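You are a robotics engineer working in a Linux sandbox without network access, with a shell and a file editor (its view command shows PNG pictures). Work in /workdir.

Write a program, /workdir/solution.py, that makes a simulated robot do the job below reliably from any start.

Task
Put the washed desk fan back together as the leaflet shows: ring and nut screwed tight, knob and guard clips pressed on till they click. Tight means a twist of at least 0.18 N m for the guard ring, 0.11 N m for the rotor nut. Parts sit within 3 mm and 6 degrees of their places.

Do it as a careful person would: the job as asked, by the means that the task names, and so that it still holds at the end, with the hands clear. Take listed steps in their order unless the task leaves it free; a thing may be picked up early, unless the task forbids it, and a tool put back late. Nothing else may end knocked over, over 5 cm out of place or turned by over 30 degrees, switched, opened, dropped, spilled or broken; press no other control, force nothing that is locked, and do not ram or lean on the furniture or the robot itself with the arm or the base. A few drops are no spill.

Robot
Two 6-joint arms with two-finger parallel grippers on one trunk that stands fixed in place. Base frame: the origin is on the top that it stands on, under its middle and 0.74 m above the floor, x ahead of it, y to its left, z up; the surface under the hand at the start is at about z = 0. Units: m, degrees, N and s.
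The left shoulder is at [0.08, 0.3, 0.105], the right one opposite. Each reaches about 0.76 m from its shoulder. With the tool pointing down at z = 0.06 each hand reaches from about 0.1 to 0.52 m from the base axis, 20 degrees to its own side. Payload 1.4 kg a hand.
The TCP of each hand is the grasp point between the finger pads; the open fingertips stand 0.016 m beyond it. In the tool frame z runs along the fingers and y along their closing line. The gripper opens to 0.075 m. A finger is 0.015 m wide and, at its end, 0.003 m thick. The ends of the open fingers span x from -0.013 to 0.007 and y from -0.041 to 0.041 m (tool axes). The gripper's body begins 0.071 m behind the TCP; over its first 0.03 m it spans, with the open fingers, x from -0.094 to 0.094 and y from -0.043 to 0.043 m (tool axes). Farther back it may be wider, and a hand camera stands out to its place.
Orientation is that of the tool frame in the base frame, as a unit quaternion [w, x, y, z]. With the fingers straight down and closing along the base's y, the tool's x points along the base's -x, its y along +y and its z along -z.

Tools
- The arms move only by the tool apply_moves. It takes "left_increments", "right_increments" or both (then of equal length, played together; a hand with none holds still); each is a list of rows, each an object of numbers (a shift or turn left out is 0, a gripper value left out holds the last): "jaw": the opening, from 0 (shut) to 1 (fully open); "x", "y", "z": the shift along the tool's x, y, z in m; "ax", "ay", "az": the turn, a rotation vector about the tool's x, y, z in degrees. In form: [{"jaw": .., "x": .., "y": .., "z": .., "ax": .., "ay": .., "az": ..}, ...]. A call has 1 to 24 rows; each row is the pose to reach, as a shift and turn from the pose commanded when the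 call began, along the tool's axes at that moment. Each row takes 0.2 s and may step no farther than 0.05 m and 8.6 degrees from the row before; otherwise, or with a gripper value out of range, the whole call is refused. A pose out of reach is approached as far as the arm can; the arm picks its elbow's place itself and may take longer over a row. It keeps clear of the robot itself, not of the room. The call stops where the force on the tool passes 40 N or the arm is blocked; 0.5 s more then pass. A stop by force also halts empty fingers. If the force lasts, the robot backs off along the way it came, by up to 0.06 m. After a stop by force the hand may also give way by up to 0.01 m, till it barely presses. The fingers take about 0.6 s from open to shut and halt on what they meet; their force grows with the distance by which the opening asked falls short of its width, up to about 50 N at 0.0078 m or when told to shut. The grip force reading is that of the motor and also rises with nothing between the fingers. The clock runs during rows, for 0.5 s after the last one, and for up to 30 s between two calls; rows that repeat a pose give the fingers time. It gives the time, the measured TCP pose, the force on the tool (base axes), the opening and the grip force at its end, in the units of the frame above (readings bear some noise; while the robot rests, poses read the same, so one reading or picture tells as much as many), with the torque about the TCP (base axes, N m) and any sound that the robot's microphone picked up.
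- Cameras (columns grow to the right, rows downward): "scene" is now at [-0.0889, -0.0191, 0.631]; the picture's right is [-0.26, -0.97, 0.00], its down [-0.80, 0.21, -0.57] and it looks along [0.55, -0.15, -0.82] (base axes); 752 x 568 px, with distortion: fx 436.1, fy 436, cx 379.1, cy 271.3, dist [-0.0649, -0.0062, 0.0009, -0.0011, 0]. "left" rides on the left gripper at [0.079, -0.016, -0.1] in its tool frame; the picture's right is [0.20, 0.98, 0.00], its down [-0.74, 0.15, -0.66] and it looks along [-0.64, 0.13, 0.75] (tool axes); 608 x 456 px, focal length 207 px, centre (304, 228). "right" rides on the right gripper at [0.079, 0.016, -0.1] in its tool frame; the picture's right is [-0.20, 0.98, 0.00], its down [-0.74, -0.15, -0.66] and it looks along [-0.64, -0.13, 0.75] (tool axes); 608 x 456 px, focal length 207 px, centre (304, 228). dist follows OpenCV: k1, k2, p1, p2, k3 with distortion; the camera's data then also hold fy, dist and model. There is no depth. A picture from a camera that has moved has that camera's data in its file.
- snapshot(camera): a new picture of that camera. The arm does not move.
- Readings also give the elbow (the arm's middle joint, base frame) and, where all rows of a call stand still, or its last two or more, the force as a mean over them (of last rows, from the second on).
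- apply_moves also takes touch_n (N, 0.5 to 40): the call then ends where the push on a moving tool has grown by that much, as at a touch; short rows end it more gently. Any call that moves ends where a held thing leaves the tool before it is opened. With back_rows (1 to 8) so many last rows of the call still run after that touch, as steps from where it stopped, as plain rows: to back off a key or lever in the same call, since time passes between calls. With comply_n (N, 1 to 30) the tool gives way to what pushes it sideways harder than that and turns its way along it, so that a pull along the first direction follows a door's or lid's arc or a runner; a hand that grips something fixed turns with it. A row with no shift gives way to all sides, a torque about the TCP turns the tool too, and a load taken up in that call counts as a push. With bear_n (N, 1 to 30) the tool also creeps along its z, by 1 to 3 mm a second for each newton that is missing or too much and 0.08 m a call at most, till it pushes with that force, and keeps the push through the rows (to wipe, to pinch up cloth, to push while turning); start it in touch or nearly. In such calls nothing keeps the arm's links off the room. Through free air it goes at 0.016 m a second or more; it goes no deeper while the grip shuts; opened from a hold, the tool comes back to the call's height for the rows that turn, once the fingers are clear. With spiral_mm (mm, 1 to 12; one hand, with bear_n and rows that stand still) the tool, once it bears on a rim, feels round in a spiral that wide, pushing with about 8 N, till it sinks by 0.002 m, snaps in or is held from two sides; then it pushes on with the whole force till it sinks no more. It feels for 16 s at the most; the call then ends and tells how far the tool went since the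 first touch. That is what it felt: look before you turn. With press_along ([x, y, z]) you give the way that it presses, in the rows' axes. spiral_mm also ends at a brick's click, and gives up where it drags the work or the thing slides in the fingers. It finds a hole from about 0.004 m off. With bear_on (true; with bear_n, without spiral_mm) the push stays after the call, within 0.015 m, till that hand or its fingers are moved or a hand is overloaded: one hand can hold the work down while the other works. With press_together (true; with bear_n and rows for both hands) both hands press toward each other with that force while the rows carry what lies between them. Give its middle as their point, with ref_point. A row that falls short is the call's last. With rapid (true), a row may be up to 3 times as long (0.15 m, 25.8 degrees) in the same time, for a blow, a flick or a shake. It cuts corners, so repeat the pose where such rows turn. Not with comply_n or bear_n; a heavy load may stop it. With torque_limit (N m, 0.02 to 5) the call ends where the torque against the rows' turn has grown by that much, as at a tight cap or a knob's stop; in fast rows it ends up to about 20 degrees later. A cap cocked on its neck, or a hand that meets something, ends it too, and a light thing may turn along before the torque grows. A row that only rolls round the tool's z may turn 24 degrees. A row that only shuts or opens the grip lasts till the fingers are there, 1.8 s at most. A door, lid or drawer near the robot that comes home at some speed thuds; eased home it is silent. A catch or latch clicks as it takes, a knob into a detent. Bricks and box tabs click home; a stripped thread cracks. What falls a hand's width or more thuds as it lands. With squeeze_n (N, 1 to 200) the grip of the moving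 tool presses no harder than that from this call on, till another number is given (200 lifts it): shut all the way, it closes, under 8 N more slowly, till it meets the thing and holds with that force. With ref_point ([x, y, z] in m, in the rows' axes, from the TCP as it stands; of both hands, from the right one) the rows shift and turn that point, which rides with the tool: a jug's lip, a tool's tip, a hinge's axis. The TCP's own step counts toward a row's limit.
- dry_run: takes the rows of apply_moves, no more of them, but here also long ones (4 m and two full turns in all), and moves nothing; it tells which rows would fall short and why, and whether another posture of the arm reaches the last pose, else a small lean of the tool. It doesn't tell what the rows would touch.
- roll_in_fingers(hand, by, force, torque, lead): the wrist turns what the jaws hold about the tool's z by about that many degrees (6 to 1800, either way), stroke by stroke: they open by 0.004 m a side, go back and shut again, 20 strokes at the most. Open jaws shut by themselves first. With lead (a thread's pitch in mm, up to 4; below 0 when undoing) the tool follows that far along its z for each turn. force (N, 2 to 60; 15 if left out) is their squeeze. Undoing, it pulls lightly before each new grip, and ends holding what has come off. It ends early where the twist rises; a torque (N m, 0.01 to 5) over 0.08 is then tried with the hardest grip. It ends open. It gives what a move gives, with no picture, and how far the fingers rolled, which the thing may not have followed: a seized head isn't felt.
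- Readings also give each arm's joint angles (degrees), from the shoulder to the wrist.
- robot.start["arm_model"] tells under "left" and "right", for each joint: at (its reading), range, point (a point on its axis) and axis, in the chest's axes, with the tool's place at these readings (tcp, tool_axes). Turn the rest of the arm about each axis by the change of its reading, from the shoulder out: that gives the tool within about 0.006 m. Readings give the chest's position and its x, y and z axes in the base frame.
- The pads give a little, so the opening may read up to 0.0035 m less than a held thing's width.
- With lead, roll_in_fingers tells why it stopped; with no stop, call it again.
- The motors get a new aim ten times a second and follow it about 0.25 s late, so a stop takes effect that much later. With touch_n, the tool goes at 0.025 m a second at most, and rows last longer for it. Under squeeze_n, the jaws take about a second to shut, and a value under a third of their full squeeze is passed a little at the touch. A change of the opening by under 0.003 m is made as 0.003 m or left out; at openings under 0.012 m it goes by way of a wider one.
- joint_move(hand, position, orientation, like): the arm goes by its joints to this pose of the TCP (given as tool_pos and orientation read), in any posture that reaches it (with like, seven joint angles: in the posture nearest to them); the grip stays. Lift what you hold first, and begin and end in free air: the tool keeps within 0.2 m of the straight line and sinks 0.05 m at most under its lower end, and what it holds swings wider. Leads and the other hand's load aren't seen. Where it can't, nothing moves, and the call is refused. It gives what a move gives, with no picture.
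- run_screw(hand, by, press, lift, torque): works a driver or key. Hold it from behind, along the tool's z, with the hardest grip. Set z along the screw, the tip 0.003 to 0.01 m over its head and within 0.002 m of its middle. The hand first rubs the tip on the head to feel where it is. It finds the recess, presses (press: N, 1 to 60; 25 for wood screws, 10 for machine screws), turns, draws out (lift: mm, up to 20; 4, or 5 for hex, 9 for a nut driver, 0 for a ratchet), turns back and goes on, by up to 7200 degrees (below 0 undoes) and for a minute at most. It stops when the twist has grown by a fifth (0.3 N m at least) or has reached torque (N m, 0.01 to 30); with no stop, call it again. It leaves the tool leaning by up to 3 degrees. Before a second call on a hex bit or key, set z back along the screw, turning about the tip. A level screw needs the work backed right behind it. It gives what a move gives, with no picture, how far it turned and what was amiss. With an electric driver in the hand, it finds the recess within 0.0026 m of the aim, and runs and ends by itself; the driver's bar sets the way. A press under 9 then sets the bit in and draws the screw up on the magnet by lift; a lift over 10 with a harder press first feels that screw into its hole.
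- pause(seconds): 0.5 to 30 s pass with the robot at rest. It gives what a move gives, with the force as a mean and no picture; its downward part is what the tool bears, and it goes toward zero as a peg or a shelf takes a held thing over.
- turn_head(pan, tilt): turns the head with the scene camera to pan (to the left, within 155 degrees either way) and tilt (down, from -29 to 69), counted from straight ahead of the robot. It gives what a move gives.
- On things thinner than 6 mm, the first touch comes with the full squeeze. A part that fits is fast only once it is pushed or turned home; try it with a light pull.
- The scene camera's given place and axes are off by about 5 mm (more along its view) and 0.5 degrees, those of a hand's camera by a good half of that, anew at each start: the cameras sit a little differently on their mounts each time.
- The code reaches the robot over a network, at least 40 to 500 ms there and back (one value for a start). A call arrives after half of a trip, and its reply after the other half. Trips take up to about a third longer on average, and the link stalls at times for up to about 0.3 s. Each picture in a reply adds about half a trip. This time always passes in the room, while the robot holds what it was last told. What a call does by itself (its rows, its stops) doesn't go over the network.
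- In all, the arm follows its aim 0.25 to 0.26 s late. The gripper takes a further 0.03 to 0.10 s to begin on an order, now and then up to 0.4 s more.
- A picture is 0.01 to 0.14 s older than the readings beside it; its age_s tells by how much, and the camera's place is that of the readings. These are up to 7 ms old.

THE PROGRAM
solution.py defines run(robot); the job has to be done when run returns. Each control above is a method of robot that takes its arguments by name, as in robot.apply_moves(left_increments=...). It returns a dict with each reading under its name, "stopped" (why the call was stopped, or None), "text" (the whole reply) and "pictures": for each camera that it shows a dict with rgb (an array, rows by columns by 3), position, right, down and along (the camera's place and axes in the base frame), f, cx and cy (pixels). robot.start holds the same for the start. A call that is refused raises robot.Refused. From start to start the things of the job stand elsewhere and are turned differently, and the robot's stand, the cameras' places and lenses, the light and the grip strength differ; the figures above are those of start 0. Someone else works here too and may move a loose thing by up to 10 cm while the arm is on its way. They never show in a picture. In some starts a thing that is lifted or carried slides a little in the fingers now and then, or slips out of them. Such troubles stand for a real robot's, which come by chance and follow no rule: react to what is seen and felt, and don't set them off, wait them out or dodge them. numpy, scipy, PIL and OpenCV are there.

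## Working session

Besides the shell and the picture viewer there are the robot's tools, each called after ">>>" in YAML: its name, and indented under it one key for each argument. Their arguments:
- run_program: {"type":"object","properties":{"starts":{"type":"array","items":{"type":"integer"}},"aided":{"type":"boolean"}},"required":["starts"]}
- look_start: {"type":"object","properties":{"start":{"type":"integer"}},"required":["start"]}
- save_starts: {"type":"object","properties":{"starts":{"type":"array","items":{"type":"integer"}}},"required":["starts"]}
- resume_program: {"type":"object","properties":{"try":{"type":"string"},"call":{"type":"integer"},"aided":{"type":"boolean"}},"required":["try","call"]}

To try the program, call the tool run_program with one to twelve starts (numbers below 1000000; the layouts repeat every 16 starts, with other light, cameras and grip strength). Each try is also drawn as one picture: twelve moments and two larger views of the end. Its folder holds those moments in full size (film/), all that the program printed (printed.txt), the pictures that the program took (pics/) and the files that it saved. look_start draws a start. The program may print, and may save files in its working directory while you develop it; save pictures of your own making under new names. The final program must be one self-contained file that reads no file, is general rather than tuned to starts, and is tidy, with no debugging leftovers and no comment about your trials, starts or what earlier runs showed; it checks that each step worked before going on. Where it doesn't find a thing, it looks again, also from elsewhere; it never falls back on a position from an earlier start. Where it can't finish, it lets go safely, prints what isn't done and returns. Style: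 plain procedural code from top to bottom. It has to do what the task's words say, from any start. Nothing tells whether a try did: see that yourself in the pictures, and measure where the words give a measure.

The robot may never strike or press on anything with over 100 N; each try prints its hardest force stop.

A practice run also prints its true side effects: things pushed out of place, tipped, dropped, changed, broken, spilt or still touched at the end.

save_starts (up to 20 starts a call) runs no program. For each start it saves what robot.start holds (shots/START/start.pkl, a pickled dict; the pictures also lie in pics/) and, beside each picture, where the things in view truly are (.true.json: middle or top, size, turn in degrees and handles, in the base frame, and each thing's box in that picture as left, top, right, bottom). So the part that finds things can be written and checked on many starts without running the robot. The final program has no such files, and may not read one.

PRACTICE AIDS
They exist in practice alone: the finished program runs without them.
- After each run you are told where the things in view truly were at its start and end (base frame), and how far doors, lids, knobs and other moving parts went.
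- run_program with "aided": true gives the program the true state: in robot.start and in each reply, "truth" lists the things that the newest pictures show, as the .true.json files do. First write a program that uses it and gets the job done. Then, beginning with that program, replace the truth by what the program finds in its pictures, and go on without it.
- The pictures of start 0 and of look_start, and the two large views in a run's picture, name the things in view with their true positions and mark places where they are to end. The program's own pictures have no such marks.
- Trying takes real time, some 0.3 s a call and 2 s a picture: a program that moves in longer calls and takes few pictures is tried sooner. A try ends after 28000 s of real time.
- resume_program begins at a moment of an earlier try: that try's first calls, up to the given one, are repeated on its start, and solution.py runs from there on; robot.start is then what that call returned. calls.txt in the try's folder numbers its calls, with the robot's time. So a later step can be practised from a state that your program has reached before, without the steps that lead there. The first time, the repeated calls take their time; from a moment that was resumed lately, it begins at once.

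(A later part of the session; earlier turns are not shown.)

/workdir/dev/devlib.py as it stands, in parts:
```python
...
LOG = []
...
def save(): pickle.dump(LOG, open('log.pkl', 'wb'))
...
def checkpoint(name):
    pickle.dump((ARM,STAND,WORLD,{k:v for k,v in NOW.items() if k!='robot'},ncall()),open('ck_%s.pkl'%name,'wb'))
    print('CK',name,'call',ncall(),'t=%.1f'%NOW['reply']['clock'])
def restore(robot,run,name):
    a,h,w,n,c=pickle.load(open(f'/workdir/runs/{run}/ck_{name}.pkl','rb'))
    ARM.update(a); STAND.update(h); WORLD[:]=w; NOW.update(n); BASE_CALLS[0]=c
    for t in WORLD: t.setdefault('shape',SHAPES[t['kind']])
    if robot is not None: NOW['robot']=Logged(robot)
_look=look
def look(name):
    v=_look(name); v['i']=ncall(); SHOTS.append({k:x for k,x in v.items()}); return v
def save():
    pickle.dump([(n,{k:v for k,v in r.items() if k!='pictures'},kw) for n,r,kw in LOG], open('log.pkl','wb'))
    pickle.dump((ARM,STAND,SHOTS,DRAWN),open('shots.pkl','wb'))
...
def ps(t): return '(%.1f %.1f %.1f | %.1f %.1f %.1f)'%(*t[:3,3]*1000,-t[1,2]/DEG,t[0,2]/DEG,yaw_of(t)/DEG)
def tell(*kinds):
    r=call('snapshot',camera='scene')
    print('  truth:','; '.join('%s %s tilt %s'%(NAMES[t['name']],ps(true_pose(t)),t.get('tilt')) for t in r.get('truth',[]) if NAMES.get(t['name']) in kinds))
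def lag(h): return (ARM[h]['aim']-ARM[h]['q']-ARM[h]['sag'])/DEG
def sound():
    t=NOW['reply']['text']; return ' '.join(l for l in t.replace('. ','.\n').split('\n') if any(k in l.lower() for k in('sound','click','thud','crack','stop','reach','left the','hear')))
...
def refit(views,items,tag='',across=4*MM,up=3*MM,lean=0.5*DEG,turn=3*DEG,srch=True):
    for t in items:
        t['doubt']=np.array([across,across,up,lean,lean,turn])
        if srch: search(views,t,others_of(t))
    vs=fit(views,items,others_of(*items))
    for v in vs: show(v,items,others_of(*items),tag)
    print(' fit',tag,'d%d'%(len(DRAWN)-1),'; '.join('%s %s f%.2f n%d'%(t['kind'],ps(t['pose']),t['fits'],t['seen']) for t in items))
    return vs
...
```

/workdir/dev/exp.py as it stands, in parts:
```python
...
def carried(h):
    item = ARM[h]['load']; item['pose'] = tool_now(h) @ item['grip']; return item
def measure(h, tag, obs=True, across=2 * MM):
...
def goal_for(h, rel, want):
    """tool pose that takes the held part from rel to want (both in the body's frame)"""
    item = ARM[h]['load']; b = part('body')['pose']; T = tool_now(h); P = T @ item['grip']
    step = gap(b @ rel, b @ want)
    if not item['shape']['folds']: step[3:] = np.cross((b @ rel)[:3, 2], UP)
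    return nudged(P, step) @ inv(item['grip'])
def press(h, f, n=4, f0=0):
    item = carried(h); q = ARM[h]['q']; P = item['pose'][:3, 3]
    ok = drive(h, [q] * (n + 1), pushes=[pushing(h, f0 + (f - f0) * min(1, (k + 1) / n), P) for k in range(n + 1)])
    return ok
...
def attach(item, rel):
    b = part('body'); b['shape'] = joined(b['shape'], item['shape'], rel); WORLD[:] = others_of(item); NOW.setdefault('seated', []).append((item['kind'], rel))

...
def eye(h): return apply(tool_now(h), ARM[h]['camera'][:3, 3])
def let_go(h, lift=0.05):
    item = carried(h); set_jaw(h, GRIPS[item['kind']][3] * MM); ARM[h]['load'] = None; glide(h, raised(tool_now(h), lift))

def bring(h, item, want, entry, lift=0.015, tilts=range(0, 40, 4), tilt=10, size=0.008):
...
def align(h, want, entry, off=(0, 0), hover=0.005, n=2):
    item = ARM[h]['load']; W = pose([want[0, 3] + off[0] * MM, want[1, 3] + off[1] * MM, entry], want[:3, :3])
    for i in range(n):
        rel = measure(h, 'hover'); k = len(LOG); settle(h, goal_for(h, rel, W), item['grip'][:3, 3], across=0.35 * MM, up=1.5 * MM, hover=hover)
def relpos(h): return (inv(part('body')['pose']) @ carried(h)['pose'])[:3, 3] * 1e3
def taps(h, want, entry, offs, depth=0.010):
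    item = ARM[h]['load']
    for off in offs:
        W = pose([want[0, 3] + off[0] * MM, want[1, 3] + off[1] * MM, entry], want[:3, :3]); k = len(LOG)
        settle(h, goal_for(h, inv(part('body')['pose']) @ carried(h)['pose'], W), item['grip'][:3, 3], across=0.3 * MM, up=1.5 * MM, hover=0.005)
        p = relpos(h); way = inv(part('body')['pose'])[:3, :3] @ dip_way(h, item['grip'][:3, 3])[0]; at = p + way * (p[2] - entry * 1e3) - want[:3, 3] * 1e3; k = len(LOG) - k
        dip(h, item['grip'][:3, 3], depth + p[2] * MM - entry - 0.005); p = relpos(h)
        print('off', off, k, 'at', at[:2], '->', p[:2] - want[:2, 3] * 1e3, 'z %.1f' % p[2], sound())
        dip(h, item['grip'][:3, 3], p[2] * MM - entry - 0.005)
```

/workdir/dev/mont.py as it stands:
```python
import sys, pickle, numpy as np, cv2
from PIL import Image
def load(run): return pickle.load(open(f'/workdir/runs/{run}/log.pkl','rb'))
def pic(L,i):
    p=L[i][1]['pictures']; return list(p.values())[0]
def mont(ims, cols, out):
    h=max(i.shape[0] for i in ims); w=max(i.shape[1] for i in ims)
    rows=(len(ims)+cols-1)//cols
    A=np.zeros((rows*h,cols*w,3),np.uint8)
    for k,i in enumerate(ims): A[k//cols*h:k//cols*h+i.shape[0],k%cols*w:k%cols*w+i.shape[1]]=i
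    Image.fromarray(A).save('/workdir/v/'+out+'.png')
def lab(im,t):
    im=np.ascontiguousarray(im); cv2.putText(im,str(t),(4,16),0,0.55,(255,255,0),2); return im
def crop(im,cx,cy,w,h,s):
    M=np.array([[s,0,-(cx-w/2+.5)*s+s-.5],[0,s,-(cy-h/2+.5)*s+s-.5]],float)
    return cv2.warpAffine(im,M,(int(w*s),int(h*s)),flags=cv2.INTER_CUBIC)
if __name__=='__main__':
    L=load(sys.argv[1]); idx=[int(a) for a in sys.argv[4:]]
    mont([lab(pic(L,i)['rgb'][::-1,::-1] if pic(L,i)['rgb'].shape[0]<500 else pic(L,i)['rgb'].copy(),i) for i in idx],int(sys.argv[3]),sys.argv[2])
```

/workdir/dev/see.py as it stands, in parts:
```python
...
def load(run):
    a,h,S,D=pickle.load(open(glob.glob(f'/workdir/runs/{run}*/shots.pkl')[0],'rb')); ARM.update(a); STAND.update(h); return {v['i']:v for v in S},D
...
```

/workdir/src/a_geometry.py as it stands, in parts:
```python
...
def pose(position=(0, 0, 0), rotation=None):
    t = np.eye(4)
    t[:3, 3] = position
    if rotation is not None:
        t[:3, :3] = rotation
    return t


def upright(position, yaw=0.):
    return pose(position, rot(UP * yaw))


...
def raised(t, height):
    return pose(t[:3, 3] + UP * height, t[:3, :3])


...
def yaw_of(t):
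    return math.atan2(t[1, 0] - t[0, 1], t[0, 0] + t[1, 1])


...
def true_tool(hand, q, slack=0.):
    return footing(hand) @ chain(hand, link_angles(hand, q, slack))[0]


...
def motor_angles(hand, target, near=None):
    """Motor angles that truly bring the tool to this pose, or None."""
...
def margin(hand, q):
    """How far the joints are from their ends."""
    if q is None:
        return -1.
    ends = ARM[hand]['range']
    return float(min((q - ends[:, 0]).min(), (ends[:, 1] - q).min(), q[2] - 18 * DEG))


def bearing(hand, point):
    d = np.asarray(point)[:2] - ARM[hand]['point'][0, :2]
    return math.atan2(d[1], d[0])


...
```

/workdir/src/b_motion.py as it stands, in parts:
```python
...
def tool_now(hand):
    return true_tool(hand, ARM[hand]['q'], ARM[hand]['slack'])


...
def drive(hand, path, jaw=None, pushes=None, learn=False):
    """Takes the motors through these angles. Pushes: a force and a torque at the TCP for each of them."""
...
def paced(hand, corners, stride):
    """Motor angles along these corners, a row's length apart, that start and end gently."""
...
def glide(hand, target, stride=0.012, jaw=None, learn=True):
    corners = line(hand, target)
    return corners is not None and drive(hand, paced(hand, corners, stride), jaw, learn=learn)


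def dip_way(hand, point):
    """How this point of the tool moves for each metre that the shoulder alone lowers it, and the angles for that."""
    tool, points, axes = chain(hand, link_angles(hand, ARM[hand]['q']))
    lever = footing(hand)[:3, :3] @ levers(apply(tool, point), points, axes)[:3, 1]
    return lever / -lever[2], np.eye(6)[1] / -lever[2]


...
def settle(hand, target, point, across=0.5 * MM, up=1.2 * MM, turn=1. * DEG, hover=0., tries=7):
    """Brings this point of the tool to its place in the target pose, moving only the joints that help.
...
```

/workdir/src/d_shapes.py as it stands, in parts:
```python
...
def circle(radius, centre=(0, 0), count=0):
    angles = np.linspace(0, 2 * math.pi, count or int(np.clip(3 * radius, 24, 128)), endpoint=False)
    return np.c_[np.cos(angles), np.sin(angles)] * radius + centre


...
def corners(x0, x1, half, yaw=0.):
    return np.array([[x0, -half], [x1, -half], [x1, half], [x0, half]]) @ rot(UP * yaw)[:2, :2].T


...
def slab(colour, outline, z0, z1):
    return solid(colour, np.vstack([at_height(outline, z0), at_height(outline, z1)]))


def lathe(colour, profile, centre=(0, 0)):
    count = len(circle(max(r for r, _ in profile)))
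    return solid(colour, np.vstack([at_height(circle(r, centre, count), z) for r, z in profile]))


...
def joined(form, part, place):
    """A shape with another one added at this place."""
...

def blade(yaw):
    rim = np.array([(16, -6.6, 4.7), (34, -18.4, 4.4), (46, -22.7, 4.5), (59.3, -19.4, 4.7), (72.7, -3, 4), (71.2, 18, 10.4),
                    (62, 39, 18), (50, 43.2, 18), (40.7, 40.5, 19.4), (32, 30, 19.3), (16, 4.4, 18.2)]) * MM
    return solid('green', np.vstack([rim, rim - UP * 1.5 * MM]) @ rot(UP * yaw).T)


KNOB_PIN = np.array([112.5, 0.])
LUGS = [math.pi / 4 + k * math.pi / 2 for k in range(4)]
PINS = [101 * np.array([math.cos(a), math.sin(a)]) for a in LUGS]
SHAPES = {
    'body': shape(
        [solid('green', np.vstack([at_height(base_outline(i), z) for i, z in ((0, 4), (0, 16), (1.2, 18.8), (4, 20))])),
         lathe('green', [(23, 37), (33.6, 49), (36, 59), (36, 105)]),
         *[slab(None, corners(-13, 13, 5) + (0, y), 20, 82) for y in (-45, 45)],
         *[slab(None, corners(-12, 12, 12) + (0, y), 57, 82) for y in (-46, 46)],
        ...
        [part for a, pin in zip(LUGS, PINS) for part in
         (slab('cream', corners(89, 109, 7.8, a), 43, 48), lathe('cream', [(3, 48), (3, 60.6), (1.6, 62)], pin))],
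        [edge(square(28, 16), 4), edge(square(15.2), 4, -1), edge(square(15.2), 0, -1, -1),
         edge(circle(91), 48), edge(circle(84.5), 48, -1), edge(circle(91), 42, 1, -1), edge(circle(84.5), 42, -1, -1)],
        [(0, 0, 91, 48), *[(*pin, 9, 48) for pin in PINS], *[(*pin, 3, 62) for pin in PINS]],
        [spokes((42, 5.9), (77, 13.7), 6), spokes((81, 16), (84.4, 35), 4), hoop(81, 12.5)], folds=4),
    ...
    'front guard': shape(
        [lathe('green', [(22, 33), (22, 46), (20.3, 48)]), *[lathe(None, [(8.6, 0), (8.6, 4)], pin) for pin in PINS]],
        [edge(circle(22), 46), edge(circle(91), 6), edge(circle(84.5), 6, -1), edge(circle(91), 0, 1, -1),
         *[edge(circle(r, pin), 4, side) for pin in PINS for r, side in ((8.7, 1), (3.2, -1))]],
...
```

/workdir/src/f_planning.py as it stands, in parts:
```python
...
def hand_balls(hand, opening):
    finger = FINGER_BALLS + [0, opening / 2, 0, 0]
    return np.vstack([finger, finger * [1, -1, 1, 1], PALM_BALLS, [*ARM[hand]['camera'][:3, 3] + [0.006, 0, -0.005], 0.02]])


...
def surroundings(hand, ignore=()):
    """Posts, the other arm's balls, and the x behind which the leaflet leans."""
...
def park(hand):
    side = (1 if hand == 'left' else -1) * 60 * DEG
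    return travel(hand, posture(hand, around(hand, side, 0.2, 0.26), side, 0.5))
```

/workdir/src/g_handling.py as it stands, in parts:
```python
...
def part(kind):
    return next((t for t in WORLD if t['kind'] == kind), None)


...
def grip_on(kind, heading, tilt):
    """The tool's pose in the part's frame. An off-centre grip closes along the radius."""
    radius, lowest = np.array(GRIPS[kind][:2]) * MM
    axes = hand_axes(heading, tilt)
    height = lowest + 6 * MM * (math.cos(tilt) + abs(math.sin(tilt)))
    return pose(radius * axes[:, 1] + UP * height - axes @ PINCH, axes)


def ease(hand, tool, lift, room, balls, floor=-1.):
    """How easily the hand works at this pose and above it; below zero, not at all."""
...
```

```bash
cd /workdir; python dev/see.py 016 4 380 d7 d8 r8 d10; python - <<'E'
import pickle,numpy as np
np.set_printoptions(precision=2,suppress=True,linewidth=170)
L=pickle.load(open('/workdir/runs/016_start3/log.pkl','rb'))
for i,(n,r,kw) in enumerate(L):
    if 22<=i<=62 and 'left_tool_pos' in r and 'left_increments' in kw:
        e=kw['left_increments'][-1]
        print(i+63,np.array(r['left_tool_pos'])*1e3,np.array(r['left_joint angles'])[[0,1,3,4,5,6]],np.array([e['x'],e['y'],e['z']])*1e3,np.array([e['ax'],e['ay'],e['az']]),r['left_ft_force'])
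E
```

```text
85 [143.8 -30.6  64.1] [ 75.3  13.2 102.9  50.1  89.3   1.4] [-1.44 -0.29 -1.24] [-0.09 -0.17 -0.88] [-0.3, 0.8, -1.4]
86 [144.5 -30.5  64.1] [ 75.2  13.2 102.9  50.1  89.2   1. ] [-0.11  0.38 -0.09] [-0.    0.    0.56] [-0.6, 1.6, -1.4]
87 [143.7 -30.7  64.2] [ 75.3  13.2 102.9  50.1  89.3   1.4] [-0.07  0.04  0.  ] [ 0.06 -0.01 -0.67] [0.4, 0.3, -0.8]
90 [144.5 -30.4  64.1] [ 75.2  13.2 102.9  50.2  89.3   1.1] [ 0.04 -0.13 -0.05] [-0.08  0.01  0.66] [-0.5, 5.3, -1.4]
91 [144.5 -30.4  64.1] [ 75.2  13.2 102.9  50.1  89.4   1.1] [ 0.12  0.71 -0.01] [-0.01  0.05  0.  ] [-0.1, 1.2, -0.8]
92 [144.  -30.6  64.2] [ 75.3  13.2 102.9  50.2  89.4   1.4] [-0.05 -0.34  0.07] [-0.05 -0.03 -0.46] [-0.5, 1.1, -0.8]
93 [144.3 -30.1  64.2] [ 75.2  13.2 102.9  50.3  89.3   1.1] [-0.06  0.21 -0.16] [-0.03 -0.    0.76] [-1.7, 1.9, -1.1]
94 [144.5 -31.3  64.4] [ 75.3  13.2 102.8  50.1  89.5   0.9] [-1.86  0.29  0.31] [ 0.09 -0.44  0.08] [-0.1, 0.9, 0.4]
95 [144.1 -31.3  64.5] [ 75.4  13.3 102.8  50.2  89.4   1. ] [ 1.06 -0.63 -0.37] [-0.12  0.3  -0.36] [0.1, 3.6, -1.0]
96 [144.2 -31.3  64.5] [ 75.4  13.2 102.8  50.2  89.4   0.8] [ 0.11  0.19 -0.04] [0.03 0.07 0.81] [-0.4, 0.9, -0.4]
99 [140.9 -29.7  62.6] [ 75.4  13.2 103.2  50.1  88.5   0.8] [ 3.28 -4.12  1.52] [ 1.37  0.53 -0.33] [0.3, 1.1, -0.6]
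100 [140.9 -30.3  63.2] [ 75.3  13.2 103.2  50.   88.6   1.4] [-4.91 -0.14 -3.32] [-0.34 -1.41 -1.08] [0.1, 1.3, -1.6]
101 [140.5 -30.8  63.2] [ 75.4  13.2 103.2  50.   88.6   2. ] [ 2.55 -0.    1.97] [-0.08  0.85 -0.75] [0.7, 1.3, -1.0]
102 [140.3 -31.1  63.1] [ 75.4  13.2 103.2  49.9  88.6   2.4] [-0.26 -0.15  0.06] [-0.03 -0.04  0.01] [1.3, -0.1, -0.4]
103 [140.5 -31.1  63.1] [ 75.4  13.2 103.2  49.9  88.5   2.2] [-0.2   0.51  0.18] [-0.01 -0.05  0.68] [0.1, -0.4, -1.2]
104 [140.7 -31.   63.1] [ 75.3  13.2 103.2  49.9  88.5   2.2] [-0.04  0.1   0.  ] [ 0.06 -0.    0.09] [0.4, -0.7, -1.2]
105 [140.5 -31.1  63.2] [ 75.4  13.2 103.2  49.9  88.5   2.3] [ 0.02 -0.32 -0.01] [ 0.   0.  -0.8] [-0.4, 0.7, -0.6]
106 [140.  -30.9  57.7] [ 75.4  14.5 102.8  50.2  88.6   2.4] [ 4.91  0.58 12.07] [-0.1   2.3   0.26] [0.4, 4.2, 2.0]
107 [140.6 -32.7  62.2] [ 75.4  13.8 102.7  50.1  88.7   2.4] [ -5.59  -0.93 -14.03] [ 0.05 -2.45  0.06] [0.1, -0.8, -1.2]
108 [140.9 -32.3  62.5] [ 75.5  13.7 102.7  50.2  88.7   1.7] [ 1.48  0.93 -0.22] [-0.06 -0.01  0.94] [1.4, -2.4, 0.2]
109 [140.5 -32.   64.7] [ 75.5  13.3 102.8  50.1  88.8   1.5] [ 0.74 -0.01 -0.99] [-0.03 -0.04  0.25] [1.7, -2.1, 0.6]
110 [140.7 -32.   64.6] [ 75.6  13.3 102.8  50.1  88.7   1. ] [-1.57 -0.1   1.23] [-0.05  0.05  0.43] [0.8, -0.6, -0.4]
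111 [140.7 -30.8  63.1] [ 75.5  13.3 103.1  50.1  88.7   0.8] [ 3.11 -0.05  1.69] [0.06 0.51 0.27] [0.3, -2.1, 0.9]
112 [140.6 -30.9  63.1] [ 75.5  13.3 103.1  50.1  88.7   1. ] [-1.8  -0.37 -0.66] [ 0.05 -0.27 -0.73] [-0.3, 0.2, -0.5]
113 [141.  -31.   63.5] [ 75.5  13.2 103.   50.1  88.6   0.9] [-1.29  0.09 -3.28] [ 0.   -0.63  0.26] [0.8, 0.1, -1.4]
114 [140.2 -31.1  63.4] [ 75.6  13.3 103.   50.1  88.7   1.4] [ 0.81 -0.08  2.63] [ 0.03  0.48 -0.65] [0.4, -0.2, -0.9]
115 [139.5 -31.6  57.5] [ 75.7  14.7 102.5  50.4  88.7   1.4] [ 5.31  0.16 12.99] [-0.12  2.49  0.25] [-1.6, 2.5, 1.8]
116 [139.5 -31.5  62.4] [ 75.7  13.9 102.4  50.7  88.8   1.5] [ -6.38  -1.21 -14.83] [ 0.08 -2.64  0.15] [-0.2, -0.1, -1.0]
117 [141.6 -31.2  63.5] [ 75.6  13.7 102.4  50.7  89.2   1.4] [ 0.28  2.89 -1.41] [-1.09  0.03 -0.01] [-0.1, -0.9, -1.1]
118 [141.4 -31.2  63.4] [ 75.7  13.7 102.4  50.7  89.2   0.7] [1.06 0.57 2.84] [0.42 0.55 1.19] [-0.1, -0.7, -0.4]
119 [141.6 -31.2  63.4] [ 75.8  13.8 102.3  50.7  89.2   0.4] [-0.   -0.49  0.04] [ 0.03 -0.01  0.39] [-0.6, 0.3, -1.2]
120 [141.8 -31.2  63.5] [ 75.7  13.7 102.4  50.7  89.2   0.2] [-0.19  0.    0.06] [-0.02  0.01  0.21] [1.1, -1.3, -0.1]
121 [142.  -31.2  63.5] [ 75.7  13.8 102.3  50.7  89.2   0.2] [ 0.04 -0.43 -0.15] [ 0.02 -0.05 -0.71] [-0.2, 1.7, -1.8]
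122 [142.2 -31.   63.7] [ 75.6  13.7 102.4  50.7  89.2   0.2] [-0.13  0.01  0.09] [ 0.03  0.04 -0.21] [-0.5, -0.6, -0.8]
123 [141.2 -31.3  63.6] [ 75.8  13.7 102.4  50.7  89.2   0.6] [ 0.17 -0.04 -0.24] [ 0.   -0.04 -0.45] [0.2, -1.8, -0.7]
124 [141.2 -30.9  56.9] [ 75.8  14.9 102.4  50.6  89.3   0.5] [ 5.31 -0.23 13.31] [-0.06  2.53  0.52] [-0.3, 1.6, 1.7]
125 [141.3 -31.8  64.5] [ 75.8  13.7 102.2  50.9  89.4   0.5] [ -5.81  -0.07 -15.21] [-0.04 -2.97  0.11] [1.3, -3.0, 0.6]
```

View /workdir/v/a.png

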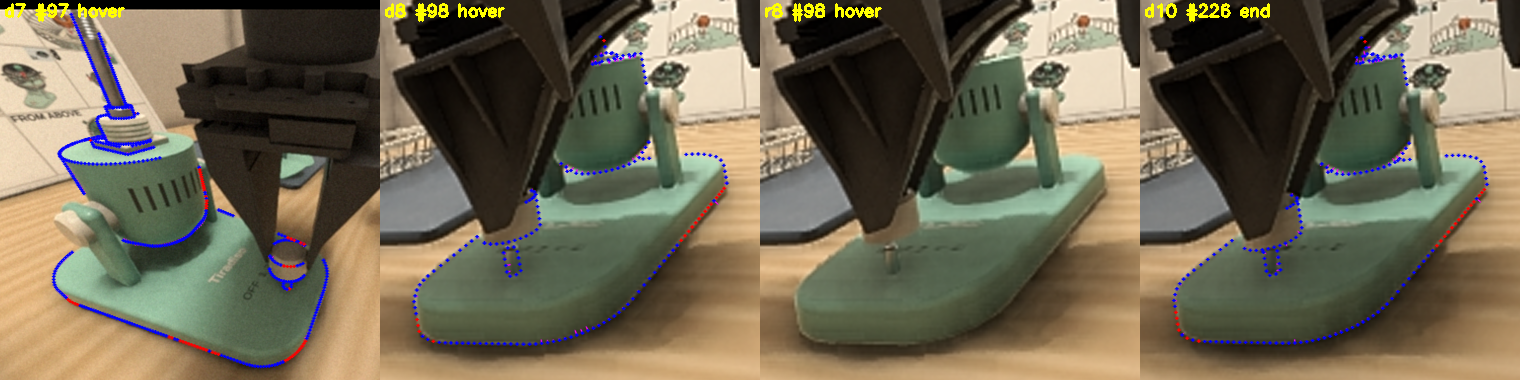

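```bash
cd /workdir; sed -i 's/across=0.3 \* MM, up=1.5 \* MM, hover=0.005/across=0.55 * MM, up=2 * MM, turn=1.5 * DEG, hover=0.005, tries=4/; s/across=0.35 \* MM, up=1.5 \* MM, hover=hover/across=0.55 * MM, up=2 * MM, turn=1.5 * DEG, hover=hover, tries=4/' dev/exp.py
python - <<'E'
x=open('/workdir/dev/exp.py').read()
i=x.index('def taps')
x=x[:i]+'''def taps(h, want, entry, offs, depth=0.012):
    item = ARM[h]['load']
    for off in offs:
        W = pose([want[0, 3] + off[0] * MM, want[1, 3] + off[1] * MM, entry], want[:3, :3]); k = len(LOG)
        settle(h, goal_for(h, inv(part('body')['pose']) @ carried(h)['pose'], W), item['grip'][:3, 3], across=0.55 * MM, up=2 * MM, turn=1.5 * DEG, hover=0.005, tries=4); k = len(LOG) - k
        quiet(measure, h, 'tap')
        p = relpos(h); way = inv(part('body')['pose'])[:3, :3] @ dip_way(h, item['grip'][:3, 3])[0]; at = p + way * (p[2] - entry * 1e3) - want[:3, 3] * 1e3
        q0 = ARM[h]['q']; dip(h, item['grip'][:3, 3], depth + p[2] * MM - entry); p = relpos(h)
        print('off', off, k, 'at', at[:2], '->', p[:2] - want[:2, 3] * 1e3, 'z %.1f' % p[2], 'yaw %.1f' % (yaw_of(item['pose'] @ np.eye(4)) / DEG - yaw_of(part('body')['pose']) / DEG), NOW['reply'][h + '_ft_force'], sound())
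        drive(h, paced(h, [ARM[h]['q'], q0], 0.005))
def quiet(f, *a, **k):
    import io, contextlib
    with contextlib.redirect_stdout(io.StringIO()): return f(*a, **k)
'''
open('/workdir/dev/exp.py','w').write(x)
E
cat > solution.py <<'E'
import sys
sys.path.insert(0, '/workdir/dev')
from exp import *
def run(robot):
    restore(robot, '016_start3', 'knob_hover')
    h = 'left'; k = part('knob'); want = upright([*KNOB_PIN * MM, 0.022])
    taps(h, want, 0.032, [(3, 0), (2, 0), (1, 0), (-3, 0), (-2, 0), (-1, 0), (0, 3), (0, 2), (0, 1), (0, -3), (0, -2), (0, -1), (0, 0)])
    align(h, want, 0.032, n=1); dip(h, k['grip'][:3, 3], 0.017); print(relpos(h))
    for f in (6, 10, 14, 18, 22, 26):
        press(h, f, f0=f - 4); print(f, relpos(h), NOW['reply'][h + '_ft_force'], sound())
    press(h, 0, f0=26); print(relpos(h)); measure(h, 'seated'); let_go(h)
    attach(k, want); park(h); park('right'); tell('knob', 'body'); checkpoint('knob_on')
    save()
E
```

```text
(no output)
```

>>> resume_program:
  try: "016_start3"
  call: 98
  aided: true

```text
start 3: the program ran to its end; ended at 323 s after 113 calls; force stops 0; side effects: none; picture: runs/017_start3/film.png
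truly, at the start (base frame, m): desk fan body middle [0.422, -0.052, 0.084], turned -90.0 degrees; rear guard middle [0.376, 0.378, 0.036], turned -179.0 degrees; fan rotor middle [0.304, -0.279, 0.02], turned -55.0 degrees; front guard middle [0.447, -0.432, 0.029], turned -90.0 degrees; speed knob middle [0.245, 0.217, 0.013], turned -8.0 degrees; guard ring middle [0.475, 0.165, 0.011], turned -90.0 degrees; rotor nut middle [0.407, 0.185, 0.015], turned -52.0 degrees; guard clip middle [0.202, 0.264, 0.007], turned 85.0 degrees; guard clip middle [0.329, 0.165, 0.013], turned 155.0 degrees; guard clip middle [0.464, -0.311, 0.013], turned 121.0 degrees; guard clip middle [0.327, -0.431, 0.013], turned -129.0 degrees; left fan tray middle [0.385, 0.275, 0.006], turned -90.0 degrees; right fan tray middle [0.385, -0.365, 0.006], turned -90.0 degrees; daisy t-shirt middle [0.332, 0.587, 0.044], its own corners (two of the hem, then the upper outer ends) [[0.34, 0.493, 0.003], [0.314, 0.597, 0.002], [0.461, 0.506, 0.012], [0.273, 0.518, 0.001]], the middle of its top edge [0.364, 0.697, 0.005], 12% lying open; desk fan leaflet middle [0.647, -0.045, 0.133], turned -90.0 degrees
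truly, at the end (base frame, m): desk fan body middle [0.231, -0.015, 0.084], turned -87.0 degrees; rear guard middle [0.376, 0.378, 0.036], turned -179.0 degrees; fan rotor middle [0.304, -0.279, 0.02], turned -55.0 degrees; front guard middle [0.447, -0.432, 0.029], turned -90.0 degrees; speed knob middle [0.153, -0.02, 0.03], turned -57.0 degrees; guard ring middle [0.475, 0.165, 0.011], turned -90.0 degrees; rotor nut middle [0.407, 0.185, 0.015], turned -52.0 degrees; guard clip middle [0.202, 0.264, 0.007], turned 85.0 degrees; guard clip middle [0.329, 0.165, 0.013], turned 155.0 degrees; guard clip middle [0.464, -0.311, 0.013], turned 121.0 degrees; guard clip middle [0.327, -0.431, 0.013], turned -129.0 degrees; daisy t-shirt middle [0.332, 0.587, 0.044], its own corners (two of the hem, then the upper outer ends) [[0.34, 0.493, 0.003], [0.314, 0.597, 0.002], [0.461, 0.506, 0.012], [0.273, 0.518, 0.001]], the middle of its top edge [0.364, 0.697, 0.005], 12% lying open; right fan tray middle [0.385, -0.365, 0.006], turned -90.0 degrees; left fan tray middle [0.385, 0.275, 0.006], turned -90.0 degrees
off (3, 0) 2 at [3.06 0.15] -> [ 3.14 -0.3 ] z 31.5 yaw 121.9 [-1.5, 3.2, 6.0] 
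off (2, 0) 4 at [2.66 0.83] -> [3.16 0.97] z 31.7 yaw 120.4 [-1.3, 1.5, 6.2] 
off (1, 0) 1 at [ 0.87 -0.06] -> [ 0.97 -0.73] z 23.0 yaw 120.2 [-0.3, 1.8, 2.1] 
off (-3, 0) 4 at [-3.06 -0.71] -> [-2.95 -1.38] z 31.7 yaw 119.6 [-0.9, 1.7, 8.3] 
off (-2, 0) 4 at [-2.   -0.43] -> [-0.89 -1.1 ] z 23.2 yaw 120.2 [-0.6, 1.8, 2.4] 
off (-1, 0) 1 at [-0.75  0.57] -> [ 0.47 -0.87] z 22.9 yaw 120.0 [0.3, -2.2, 1.8] 
off (0, 3) 4 at [-0.04  1.81] -> [0.7  0.09] z 29.5 yaw 121.1 [-1.5, 3.8, 4.6] 
off (0, 2) 1 at [0.27 1.51] -> [ 0.76 -0.26] z 23.3 yaw 121.6 [0.3, 1.2, 2.5] 
off (0, 1) 2 at [-0.17  1.25] -> [0.3  0.72] z 29.9 yaw 121.2 [0.8, 0.9, 5.4] 
off (0, -3) 4 at [-0.79 -3.65] -> [ 0.19 -1.31] z 23.3 yaw 121.1 [-1.1, 1.3, 2.7] 
off (0, -2) 4 at [ 0.69 -1.71] -> [ 0.48 -1.16] z 23.5 yaw 121.5 [-0.5, 2.2, 3.4] 
off (0, -1) 4 at [0.11 0.17] -> [ 0.31 -0.56] z 23.1 yaw 121.3 [-0.3, 0.6, 2.6] 
off (0, 0) 4 at [-0.15 -0.17] -> [-0.24 -1.45] z 23.0 yaw 120.4 [0.9, 1.3, 3.5] 
 meas hover d27 rel (112.7 -0.6 36.7 | 0.8 2.2 120.4) f 0.86 0.74 n 72 dgrip [ 0.02  0.02 -0.03] sd [0.27 0.46 0.39] sway [array([-1.4,  0.8,  1.4])]
[112.53  -1.53  22.64]
6 [112.64  -1.71  22.3 ] [-0.1, -1.7, 6.6] 
10 [113.18  -2.04  21.89] [0.2, -1.9, 9.5] 
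14 [113.56  -2.35  21.2 ] [0.1, -1.2, 12.6] 
18 [113.88  -2.45  19.97] [-0.5, -2.1, 18.1] heard: snap
22 [114.46  -2.99  19.28] [-0.2, 0.0, 21.3] 
26 [115.01  -5.26  16.6 ] [-0.6, 0.3, 23.8] 
[113.54  -0.93  21.84]
 meas seated d29 rel (112.7 -0.1 21.9 | 0.1 1.8 119.9) f 0.83 0.77 n 69 dgrip [-0.2   0.07  0.08] sd [0.28 0.47 0.38] sway [array([-0.4,  2.4,  1.1])]
  truth: body (265.0 -13.2 0.0 | -0.0 0.0 -177.0) tilt 0; knob (153.0 -20.0 22.0 | -0.0 0.0 -57.0) tilt 0
CK knob_on call 211 t=322.6
```

```bash
cd /workdir; cat > solution.py <<'E'
import sys
sys.path.insert(0, '/workdir/dev')
from exp import *
def run(robot):
    restore(robot, '017_start3', 'knob_on')
    h = 'left'; g = part('rear guard')
    want = bring(h, g, upright([0, 0, 0.105]), 0.168, tilt=20, size=0.015)
    rel = measure(h, 'high')
    glide(h, goal_for(h, rel, raised(want, 0.023)))
    rel = measure(h, 'collar'); settle(h, goal_for(h, rel, raised(want, 0.021)), g['grip'][:3, 3], across=0.7 * MM, up=2 * MM, turn=0.7 * DEG, tries=4)
    rel = measure(h, 'collar'); glide(h, goal_for(h, rel, raised(want, 0.008)), 0.005)
    rel = measure(h, 'boss'); settle(h, goal_for(h, rel, raised(want, 0.004)), g['grip'][:3, 3], across=0.5 * MM, up=1.5 * MM, turn=0.5 * DEG, hover=0.003, tries=4)
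    rel = measure(h, 'boss'); checkpoint('rear_hover')
    glide(h, goal_for(h, rel, raised(want, -0.003)), 0.004, learn=False)
    rel = measure(h, 'down')
    let_go(h); g['doubt'] = np.array([2 * MM] * 3 + [1 * DEG] * 3)
    refit([look(h), look('right')], [g, part('body')], 'after', srch=False, lean=2 * DEG); print(ps(inv(part('body')['pose']) @ g['pose'])); tell('rear guard', 'body')
    checkpoint('rear_on')
    save()
E
```

```text
(no output)
```

>>> resume_program:
  try: "017_start3"
  call: 211
  aided: true

```text
start 3: the program ran to its end; ended at 377 s after 40 calls; force stops 0; side effects: none; picture: runs/018_start3/film.png
truly, at the start (base frame, m): desk fan body middle [0.422, -0.052, 0.084], turned -90.0 degrees; rear guard middle [0.376, 0.378, 0.036], turned -179.0 degrees; fan rotor middle [0.304, -0.279, 0.02], turned -55.0 degrees; front guard middle [0.447, -0.432, 0.029], turned -90.0 degrees; speed knob middle [0.245, 0.217, 0.013], turned -8.0 degrees; guard ring middle [0.475, 0.165, 0.011], turned -90.0 degrees; rotor nut middle [0.407, 0.185, 0.015], turned -52.0 degrees; guard clip middle [0.202, 0.264, 0.007], turned 85.0 degrees; guard clip middle [0.329, 0.165, 0.013], turned 155.0 degrees; guard clip middle [0.464, -0.311, 0.013], turned 121.0 degrees; guard clip middle [0.327, -0.431, 0.013], turned -129.0 degrees; left fan tray middle [0.385, 0.275, 0.006], turned -90.0 degrees; right fan tray middle [0.385, -0.365, 0.006], turned -90.0 degrees; daisy t-shirt middle [0.332, 0.587, 0.044], its own corners (two of the hem, then the upper outer ends) [[0.34, 0.493, 0.003], [0.314, 0.597, 0.002], [0.461, 0.506, 0.012], [0.273, 0.518, 0.001]], the middle of its top edge [0.364, 0.697, 0.005], 12% lying open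; desk fan leaflet middle [0.647, -0.045, 0.133], turned -90.0 degrees
truly, at the end (base frame, m): desk fan body middle [0.231, -0.015, 0.084], turned -87.0 degrees; rear guard middle [0.265, -0.013, 0.136], turned 95.0 degrees; fan rotor middle [0.304, -0.279, 0.02], turned -55.0 degrees; front guard middle [0.447, -0.432, 0.029], turned -90.0 degrees; speed knob middle [0.153, -0.02, 0.03], turned -57.0 degrees; guard ring middle [0.475, 0.165, 0.011], turned -90.0 degrees; rotor nut middle [0.407, 0.185, 0.015], turned -52.0 degrees; guard clip middle [0.202, 0.264, 0.007], turned 85.0 degrees; guard clip middle [0.329, 0.165, 0.013], turned 155.0 degrees; guard clip middle [0.464, -0.311, 0.013], turned 121.0 degrees; guard clip middle [0.327, -0.431, 0.013], turned -129.0 degrees; left fan tray middle [0.385, 0.275, 0.006], turned -90.0 degrees; desk fan leaflet middle [0.647, -0.045, 0.133], turned -90.0 degrees; right fan tray middle [0.385, -0.365, 0.006], turned -90.0 degrees
 fit look d1 rear guard (371.8 379.4 5.9 | -0.0 0.2 -179.1) f0.81 n1879
 choose rear guard score 1.14 tilt 28 rel -9 -22 ease 1.00 1.00
 fit above d2 rear guard (371.9 379.8 6.1 | 0.2 0.0 -179.1) f0.75 n872
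 take (True, True, True) gap 4.3 57.9 grip err [4.91 1.93 0.74]
True True
 meas high d4 rel (-0.9 -1.6 182.7 | 0.3 0.8 -90.9) f 0.30 0.36 n 1923 dgrip [-0.4   0.27  2.  ] sd [0.1  0.2  0.15] sway [array([-0.2, -2.1, -1.3])]
 meas collar d6 rel (-1.4 -1.2 124.3 | -0.7 1.4 -90.1) f 0.34 0.45 n 1802 dgrip [0.54 0.68 1.29] sd [0.09 0.17 0.13] sway [array([-1. , -1.1,  2.5])]
 meas collar d8 rel (0.7 0.2 125.1 | -0.2 1.1 -92.0) f 0.40 0.51 n 1785 dgrip [0.97 0.54 0.34] sd [0.07 0.17 0.12] sway [array([ 0. , -0.5,  2.8])]
 meas boss d10 rel (-0.2 -0.9 110.2 | 0.3 1.5 -90.8) f 0.60 0.42 n 1648 dgrip [1.3  0.6  0.66] sd [0.07 0.16 0.11] sway [array([2.1, 0.5, 5.7])]
 meas boss d12 rel (-1.2 -0.3 110.5 | 0.4 2.6 -90.3) f 0.67 0.45 n 1653 dgrip [0.54 0.79 1.21] sd [0.06 0.14 0.09] sway [array([-1.1,  0.8,  2.2])]
CK rear_hover call 243 t=369.5
 meas down d14 rel (0.1 0.3 105.4 | 0.5 -0.1 -89.8) f 0.67 0.51 n 1604 dgrip [-0.19 -0.44 -0.59] sd [0.06 0.14 0.09] sway [array([-0.3,  0.9,  1.5])]
 fit after d16 rear guard (262.4 -11.9 105.5 | -0.2 0.2 95.0) f0.72 n1640; body (261.4 -12.0 -0.2 | -0.2 0.7 -176.5) f0.53 n704
(0.3 0.3 105.8 | 0.1 0.5 -88.5)
  truth: body (265.0 -13.2 0.0 | -0.0 0.0 -177.0) tilt 0; rear guard (265.0 -13.0 105.0 | -0.0 0.0 95.0) tilt 0
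CK rear_on call 251 t=376.3
```

```bash
cd /workdir; python dev/see.py 018 3 520 d3 d4 r4 d11 d12 d15
```

```text
(no output)
```

View /workdir/v/a.png

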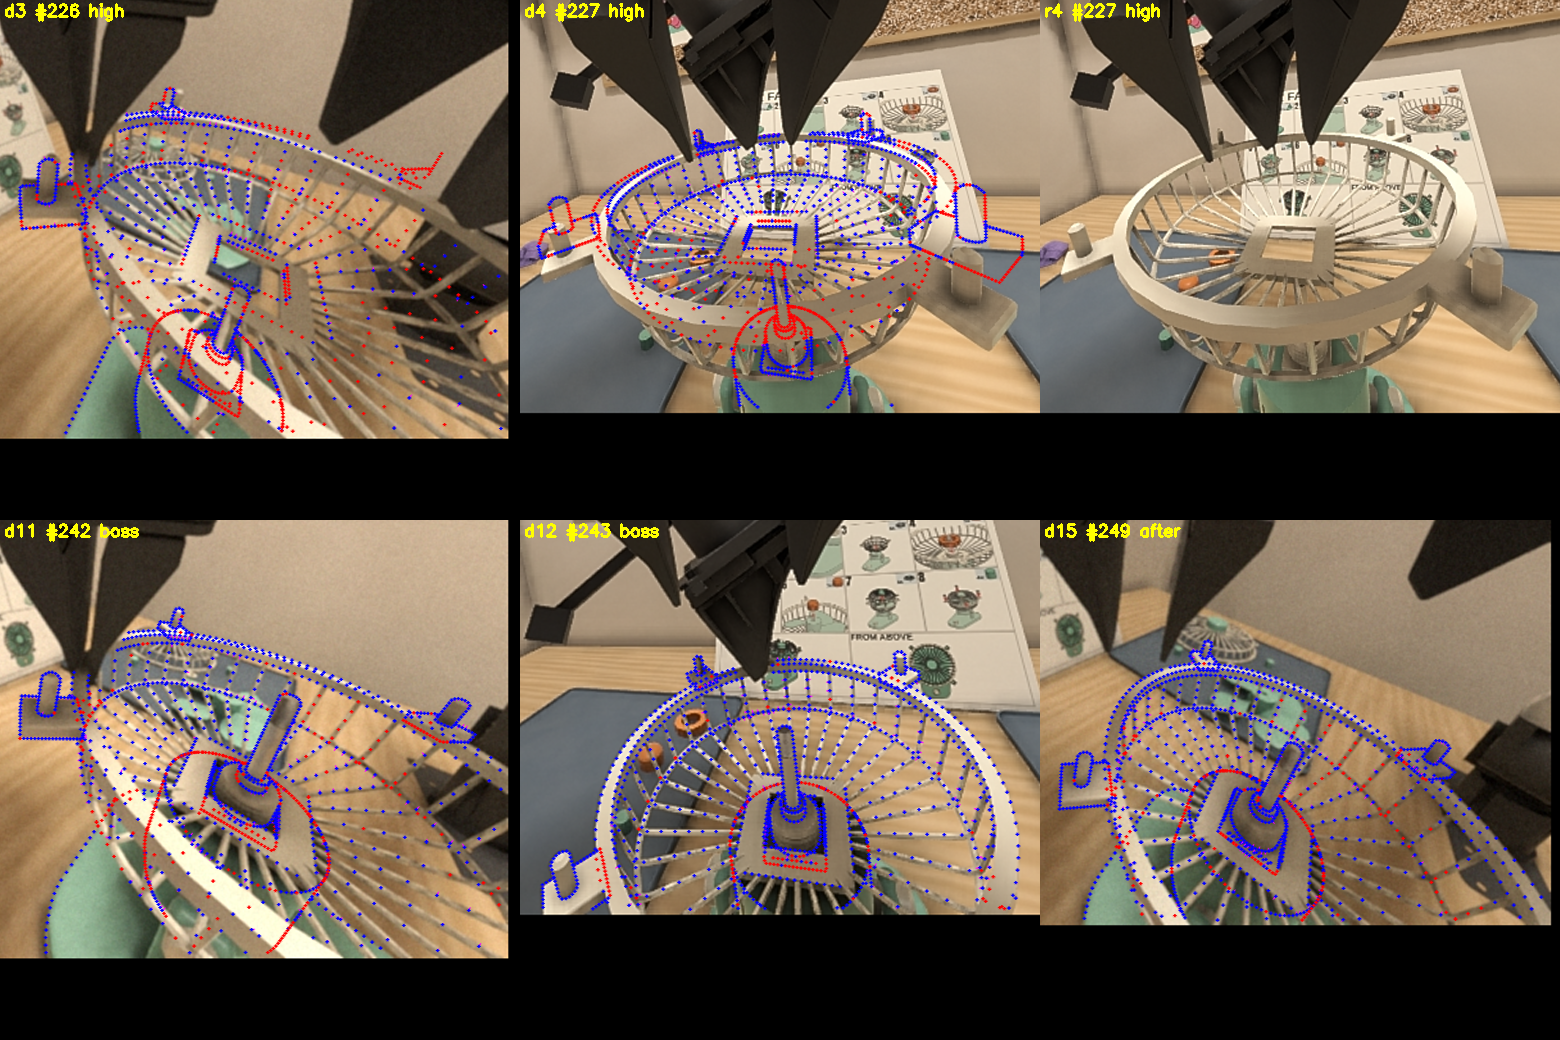

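```bash
cd /workdir; python - <<'E'
d=open('src/d_shapes.py').read()
d=d.replace('''KNOB_PIN = ''','''def rim(z0, z1):
    return [slab(None, corners(85.3, 89.6, 17, k * math.pi / 8), z0 + 0.5, z1 - 0.5) for k in range(16)]


KNOB_PIN = ''')
d=d.replace("lathe('cream', [(3, 48), (3, 60.6), (1.6, 62)], pin))],","lathe('cream', [(3, 48), (3, 60.6), (1.6, 62)], pin),\n          slab(None, corners(15.7, 27.5, 27.5, a - math.pi / 4), 0.3, 3.7))] + rim(42, 48),")
d=d.replace("[(0, 0, 91, 48), *[(*pin, 9, 48) for pin in PINS], *[(*pin, 3, 62) for pin in PINS]],","[(0, 0, 85, 4), *[(*p, 12, 15) for p in circle(70, count=24)], *[(*p, 5, 48) for p in circle(86.5, count=48)],\n         *[(*pin, 9, 48) for pin in PINS], *[(*pin, 3, 62) for pin in PINS]],")
d=d.replace("*[lathe(None, [(8.6, 0), (8.6, 4)], pin) for pin in PINS]],","*[lathe(None, [(8.6, 0), (8.6, 4)], pin) for pin in PINS]]\n        + rim(0, 6),")
d=d.replace("def blade(yaw):\n    rim = np","def blade(yaw):\n    face = np").replace("np.vstack([rim, rim - UP * 1.5 * MM])","np.vstack([face, face - UP * 1.5 * MM])")
open('src/d_shapes.py','w').write(d)
v=open('dev/devlib.py').read()
v=v.replace("    for t in WORLD: t.setdefault('shape',SHAPES[t['kind']])\n","""    for t in WORLD:
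        t['shape']=SHAPES[t['kind']]
        if t['kind']=='body':
            for kind,rel in NOW.get('seated',[]): t['shape']=joined(t['shape'],SHAPES[kind],rel)
""")
open('dev/devlib.py','w').write(v)
x=open('dev/exp.py').read()
x+='''
def twist(h): return -NOW['reply'][h + '_wrist_torque'][2]
def spun(T, centre, a, dz=0.): return raised(upright(centre, a) @ pose(-np.array(centre)) @ T, dz)
def turn(h, centre, angle, dz=0., push=4., stride=0.03, T=None, f0=None):
    T = tool_now(h) if T is None else T; C = [ARM[h]['q']]; n = math.ceil(abs(angle) / (8 * DEG))
    for k in range(1, n + 1):
        C.append(motor_angles(h, spun(T, centre, angle * k / n, dz * k / n), C[-1]))
        if margin(h, C[-1]) < 0.5 * DEG: print('turn limited at', k, n); C.pop(); break
    P = paced(h, C, stride)
    F = [np.r_[-push * UP, np.cross(centre - true_tool(h, q)[:3, 3], -push * UP)] for q in P]
    return drive(h, P, pushes=F)
def ranges(h, kind, place, tilts=range(8, 40, 4)):
    room, balls = surroundings(h, [ARM[h]['load']] + [t for t in WORLD if t['kind'] == kind]), hand_balls(h, GRIPS[kind][3] * MM)[8:]
    balls = balls[balls[:, 2] < -0.015]
    out = []
    for tilt in tilts:
        ok = [a for a in range(-120, 121, 5) if ease(h, pose(place[:3, 3]) @ grip_on(kind, bearing(h, place[:3, 3]) + a * DEG, tilt * DEG), 0.002, room, balls) > 0.35]
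        out.append((tilt, min(ok, default=0), max(ok, default=0), len(ok) * 5 - 5))
    print(out)
'''
open('dev/exp.py','w').write(x)
E
cat > solution.py <<'E'
import sys
sys.path.insert(0, '/workdir/dev')
from exp import *
def run(robot):
    restore(robot, '018_start3', 'rear_on')
    b = part('body'); g = part('rear guard'); attach(g, upright((0, 0, 0.105), yaw_of(inv(b['pose']) @ g['pose'])))
    h = 'left'; r = part('ring')
    ranges(h, 'ring', b['pose'] @ upright((0, 0, 0.115)))
    want = bring(h, r, upright([0, 0, 0.109]), 0.168, lift=0.012, tilt=16, tilts=(16, 20), size=0.015)
    rel = measure(h, 'high')
    glide(h, goal_for(h, rel, raised(want, 0.022)))
    align(h, want, 0.121); measure(h, 'hover'); checkpoint('ring_hover')
    dip(h, r['grip'][:3, 3], 0.014); print(relpos(h), sound()); measure(h, 'touch')
    c = carried(h)['pose'][:3, 3]
    for a in (30, -30, -30, -30, 30, 30):
        turn(h, c, a * DEG); print(a, relpos(h), '%.2f' % twist(h), NOW['reply'][h + '_ft_force'], lag(h), sound())
    measure(h, 'turned'); tell('ring', 'body')
    save()
E
```

```text
(no output)
```

>>> resume_program:
  try: "018_start3"
  call: 251
  aided: true

```text
start 3: the program ran to its end; ended at 422 s after 39 calls; force stops 0; side effects: df body is still touched; df ring is still touched; picture: runs/019_start3/film.png
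truly, at the start (base frame, m): desk fan body middle [0.422, -0.052, 0.084], turned -90.0 degrees; rear guard middle [0.376, 0.378, 0.036], turned -179.0 degrees; fan rotor middle [0.304, -0.279, 0.02], turned -55.0 degrees; front guard middle [0.447, -0.432, 0.029], turned -90.0 degrees; speed knob middle [0.245, 0.217, 0.013], turned -8.0 degrees; guard ring middle [0.475, 0.165, 0.011], turned -90.0 degrees; rotor nut middle [0.407, 0.185, 0.015], turned -52.0 degrees; guard clip middle [0.202, 0.264, 0.007], turned 85.0 degrees; guard clip middle [0.329, 0.165, 0.013], turned 155.0 degrees; guard clip middle [0.464, -0.311, 0.013], turned 121.0 degrees; guard clip middle [0.327, -0.431, 0.013], turned -129.0 degrees; left fan tray middle [0.385, 0.275, 0.006], turned -90.0 degrees; right fan tray middle [0.385, -0.365, 0.006], turned -90.0 degrees; daisy t-shirt middle [0.332, 0.587, 0.044], its own corners (two of the hem, then the upper outer ends) [[0.34, 0.493, 0.003], [0.314, 0.597, 0.002], [0.461, 0.506, 0.012], [0.273, 0.518, 0.001]], the middle of its top edge [0.364, 0.697, 0.005], 12% lying open; desk fan leaflet middle [0.647, -0.045, 0.133], turned -90.0 degrees
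truly, at the end (base frame, m): desk fan body middle [0.231, -0.015, 0.084], turned -87.0 degrees; rear guard middle [0.265, -0.013, 0.136], turned 95.0 degrees; fan rotor middle [0.304, -0.279, 0.02], turned -55.0 degrees; front guard middle [0.447, -0.432, 0.029], turned -90.0 degrees; speed knob middle [0.153, -0.02, 0.03], turned -57.0 degrees; guard ring middle [0.282, 0.005, 0.155], turned -77.0 degrees; rotor nut middle [0.407, 0.185, 0.015], turned -52.0 degrees; guard clip middle [0.202, 0.264, 0.007], turned 85.0 degrees; guard clip middle [0.329, 0.165, 0.013], turned 155.0 degrees; guard clip middle [0.464, -0.311, 0.013], turned 121.0 degrees; guard clip middle [0.327, -0.431, 0.013], turned -129.0 degrees; left fan tray middle [0.385, 0.275, 0.006], turned -90.0 degrees; desk fan leaflet middle [0.647, -0.045, 0.133], turned -90.0 degrees; right fan tray middle [0.385, -0.365, 0.006], turned -90.0 degrees
n 178 dgrip [ 0.34  0.06 -0.83] sd [0.27 0.18 0.22] sway [array([-0. ,  0.6,  1.5])]
 meas hover d6 rel (-17.6 -18.2 150.5 | -0.2 1.3 98.5) f 0.80 0.60 n 187 dgrip [ 0.14 -0.26 -0.05] sd [0.24 0.17 0.17] sway [array([-1.3, -0.3,  1.8])]
 meas hover d8 rel (-17.7 -18.2 150.4 | -0.0 1.2 98.5) f 0.79 0.62 n 191 dgrip [ 0.03  0.07 -0.02] sd [0.24 0.18 0.17] sway [array([-1.3, -0. ,  2.3])]
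 meas hover d10 rel (-17.7 -18.1 150.3 | 0.0 1.3 98.5) f 0.78 0.61 n 188 dgrip [-0.06 -0.09  0.04] sd [0.24 0.18 0.17] sway [array([-1.4,  0.1,  2.3])]
CK ring_hover call 278 t=414.2
[-18.06 -17.71 148.84] left hand out of reach, approached as far as the arm can: row 1 (row 1: the arm would meet the other arm; short by 0.004 m and 1.0 degrees)
 meas touch d12 rel (-18.0 -17.7 149.0 | -0.0 1.4 98.5) f 0.75 0.60 n 188 dgrip [ 0.09  0.04 -0.16] sd [0.25 0.18 0.18] sway [array([-1.4,  0. ,  2. ])]
30 [-18.01 -17.66 148.91] 0.06 [2.1, 1.5, 1.6] [-0.05  0.12  0.06  0.05  0.12 -0.04] left hand out of reach, approached as far as the arm can: row 1 (row 1: the arm would meet the other arm; short by 0.012 m and 4.0 degrees)
-30 [-18.01 -17.59 148.91] 0.02 [2.9, 1.4, 2.3] [-0.05  0.12  0.06  0.05  0.12 -0.04] left hand out of reach, approached as far as the arm can: row 1 (row 1: the arm would meet the other arm; short by 0.01 m and 3.0 degrees)
-30 [-18.01 -17.59 148.91] 0.02 [2.3, 1.4, 2.4] [-0.05  0.12  0.06  0.05  0.12 -0.04] left hand out of reach, approached as far as the arm can: row 1 (row 1: the arm would meet the other arm; short by 0.01 m and 3.0 degrees)
-30 [-18.01 -17.59 148.83] -0.01 [3.2, 0.5, 2.3] [-0.05  0.12  0.06  0.05  0.12 -0.04] left hand out of reach, approached as far as the arm can: row 1 (row 1: the arm would meet the other arm; short by 0.009 m and 3.0 degrees)
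30 [-18.01 -17.59 148.83] 0.02 [2.3, 0.9, 2.1] [-0.05  0.12  0.06  0.05  0.12 -0.04] left hand out of reach, approached as far as the arm can: row 1 (row 1: the arm would meet the other arm; short by 0.011 m and 4.0 degrees)
30 [-18.01 -17.59 148.83] -0.00 [1.7, 1.4, 2.4] [-0.05  0.12  0.06  0.05  0.12 -0.04] left hand out of reach, approached as far as the arm can: row 1 (row 1: the arm would meet the other arm; short by 0.012 m and 4.0 degrees)
 meas turned d14 rel (-17.8 -17.5 148.9 | -0.1 1.3 98.5) f 0.73 0.60 n 188 dgrip [ 0.14 -0.22 -0.16] sd [0.26 0.18 0.18] sway [array([-1.4, -0.1,  2. ])]
  truth: body (265.0 -13.2 0.0 | -0.0 0.0 -177.0) tilt 0; ring (282.0 5.0 148.0 | -0.0 0.0 -77.0) tilt 3
```

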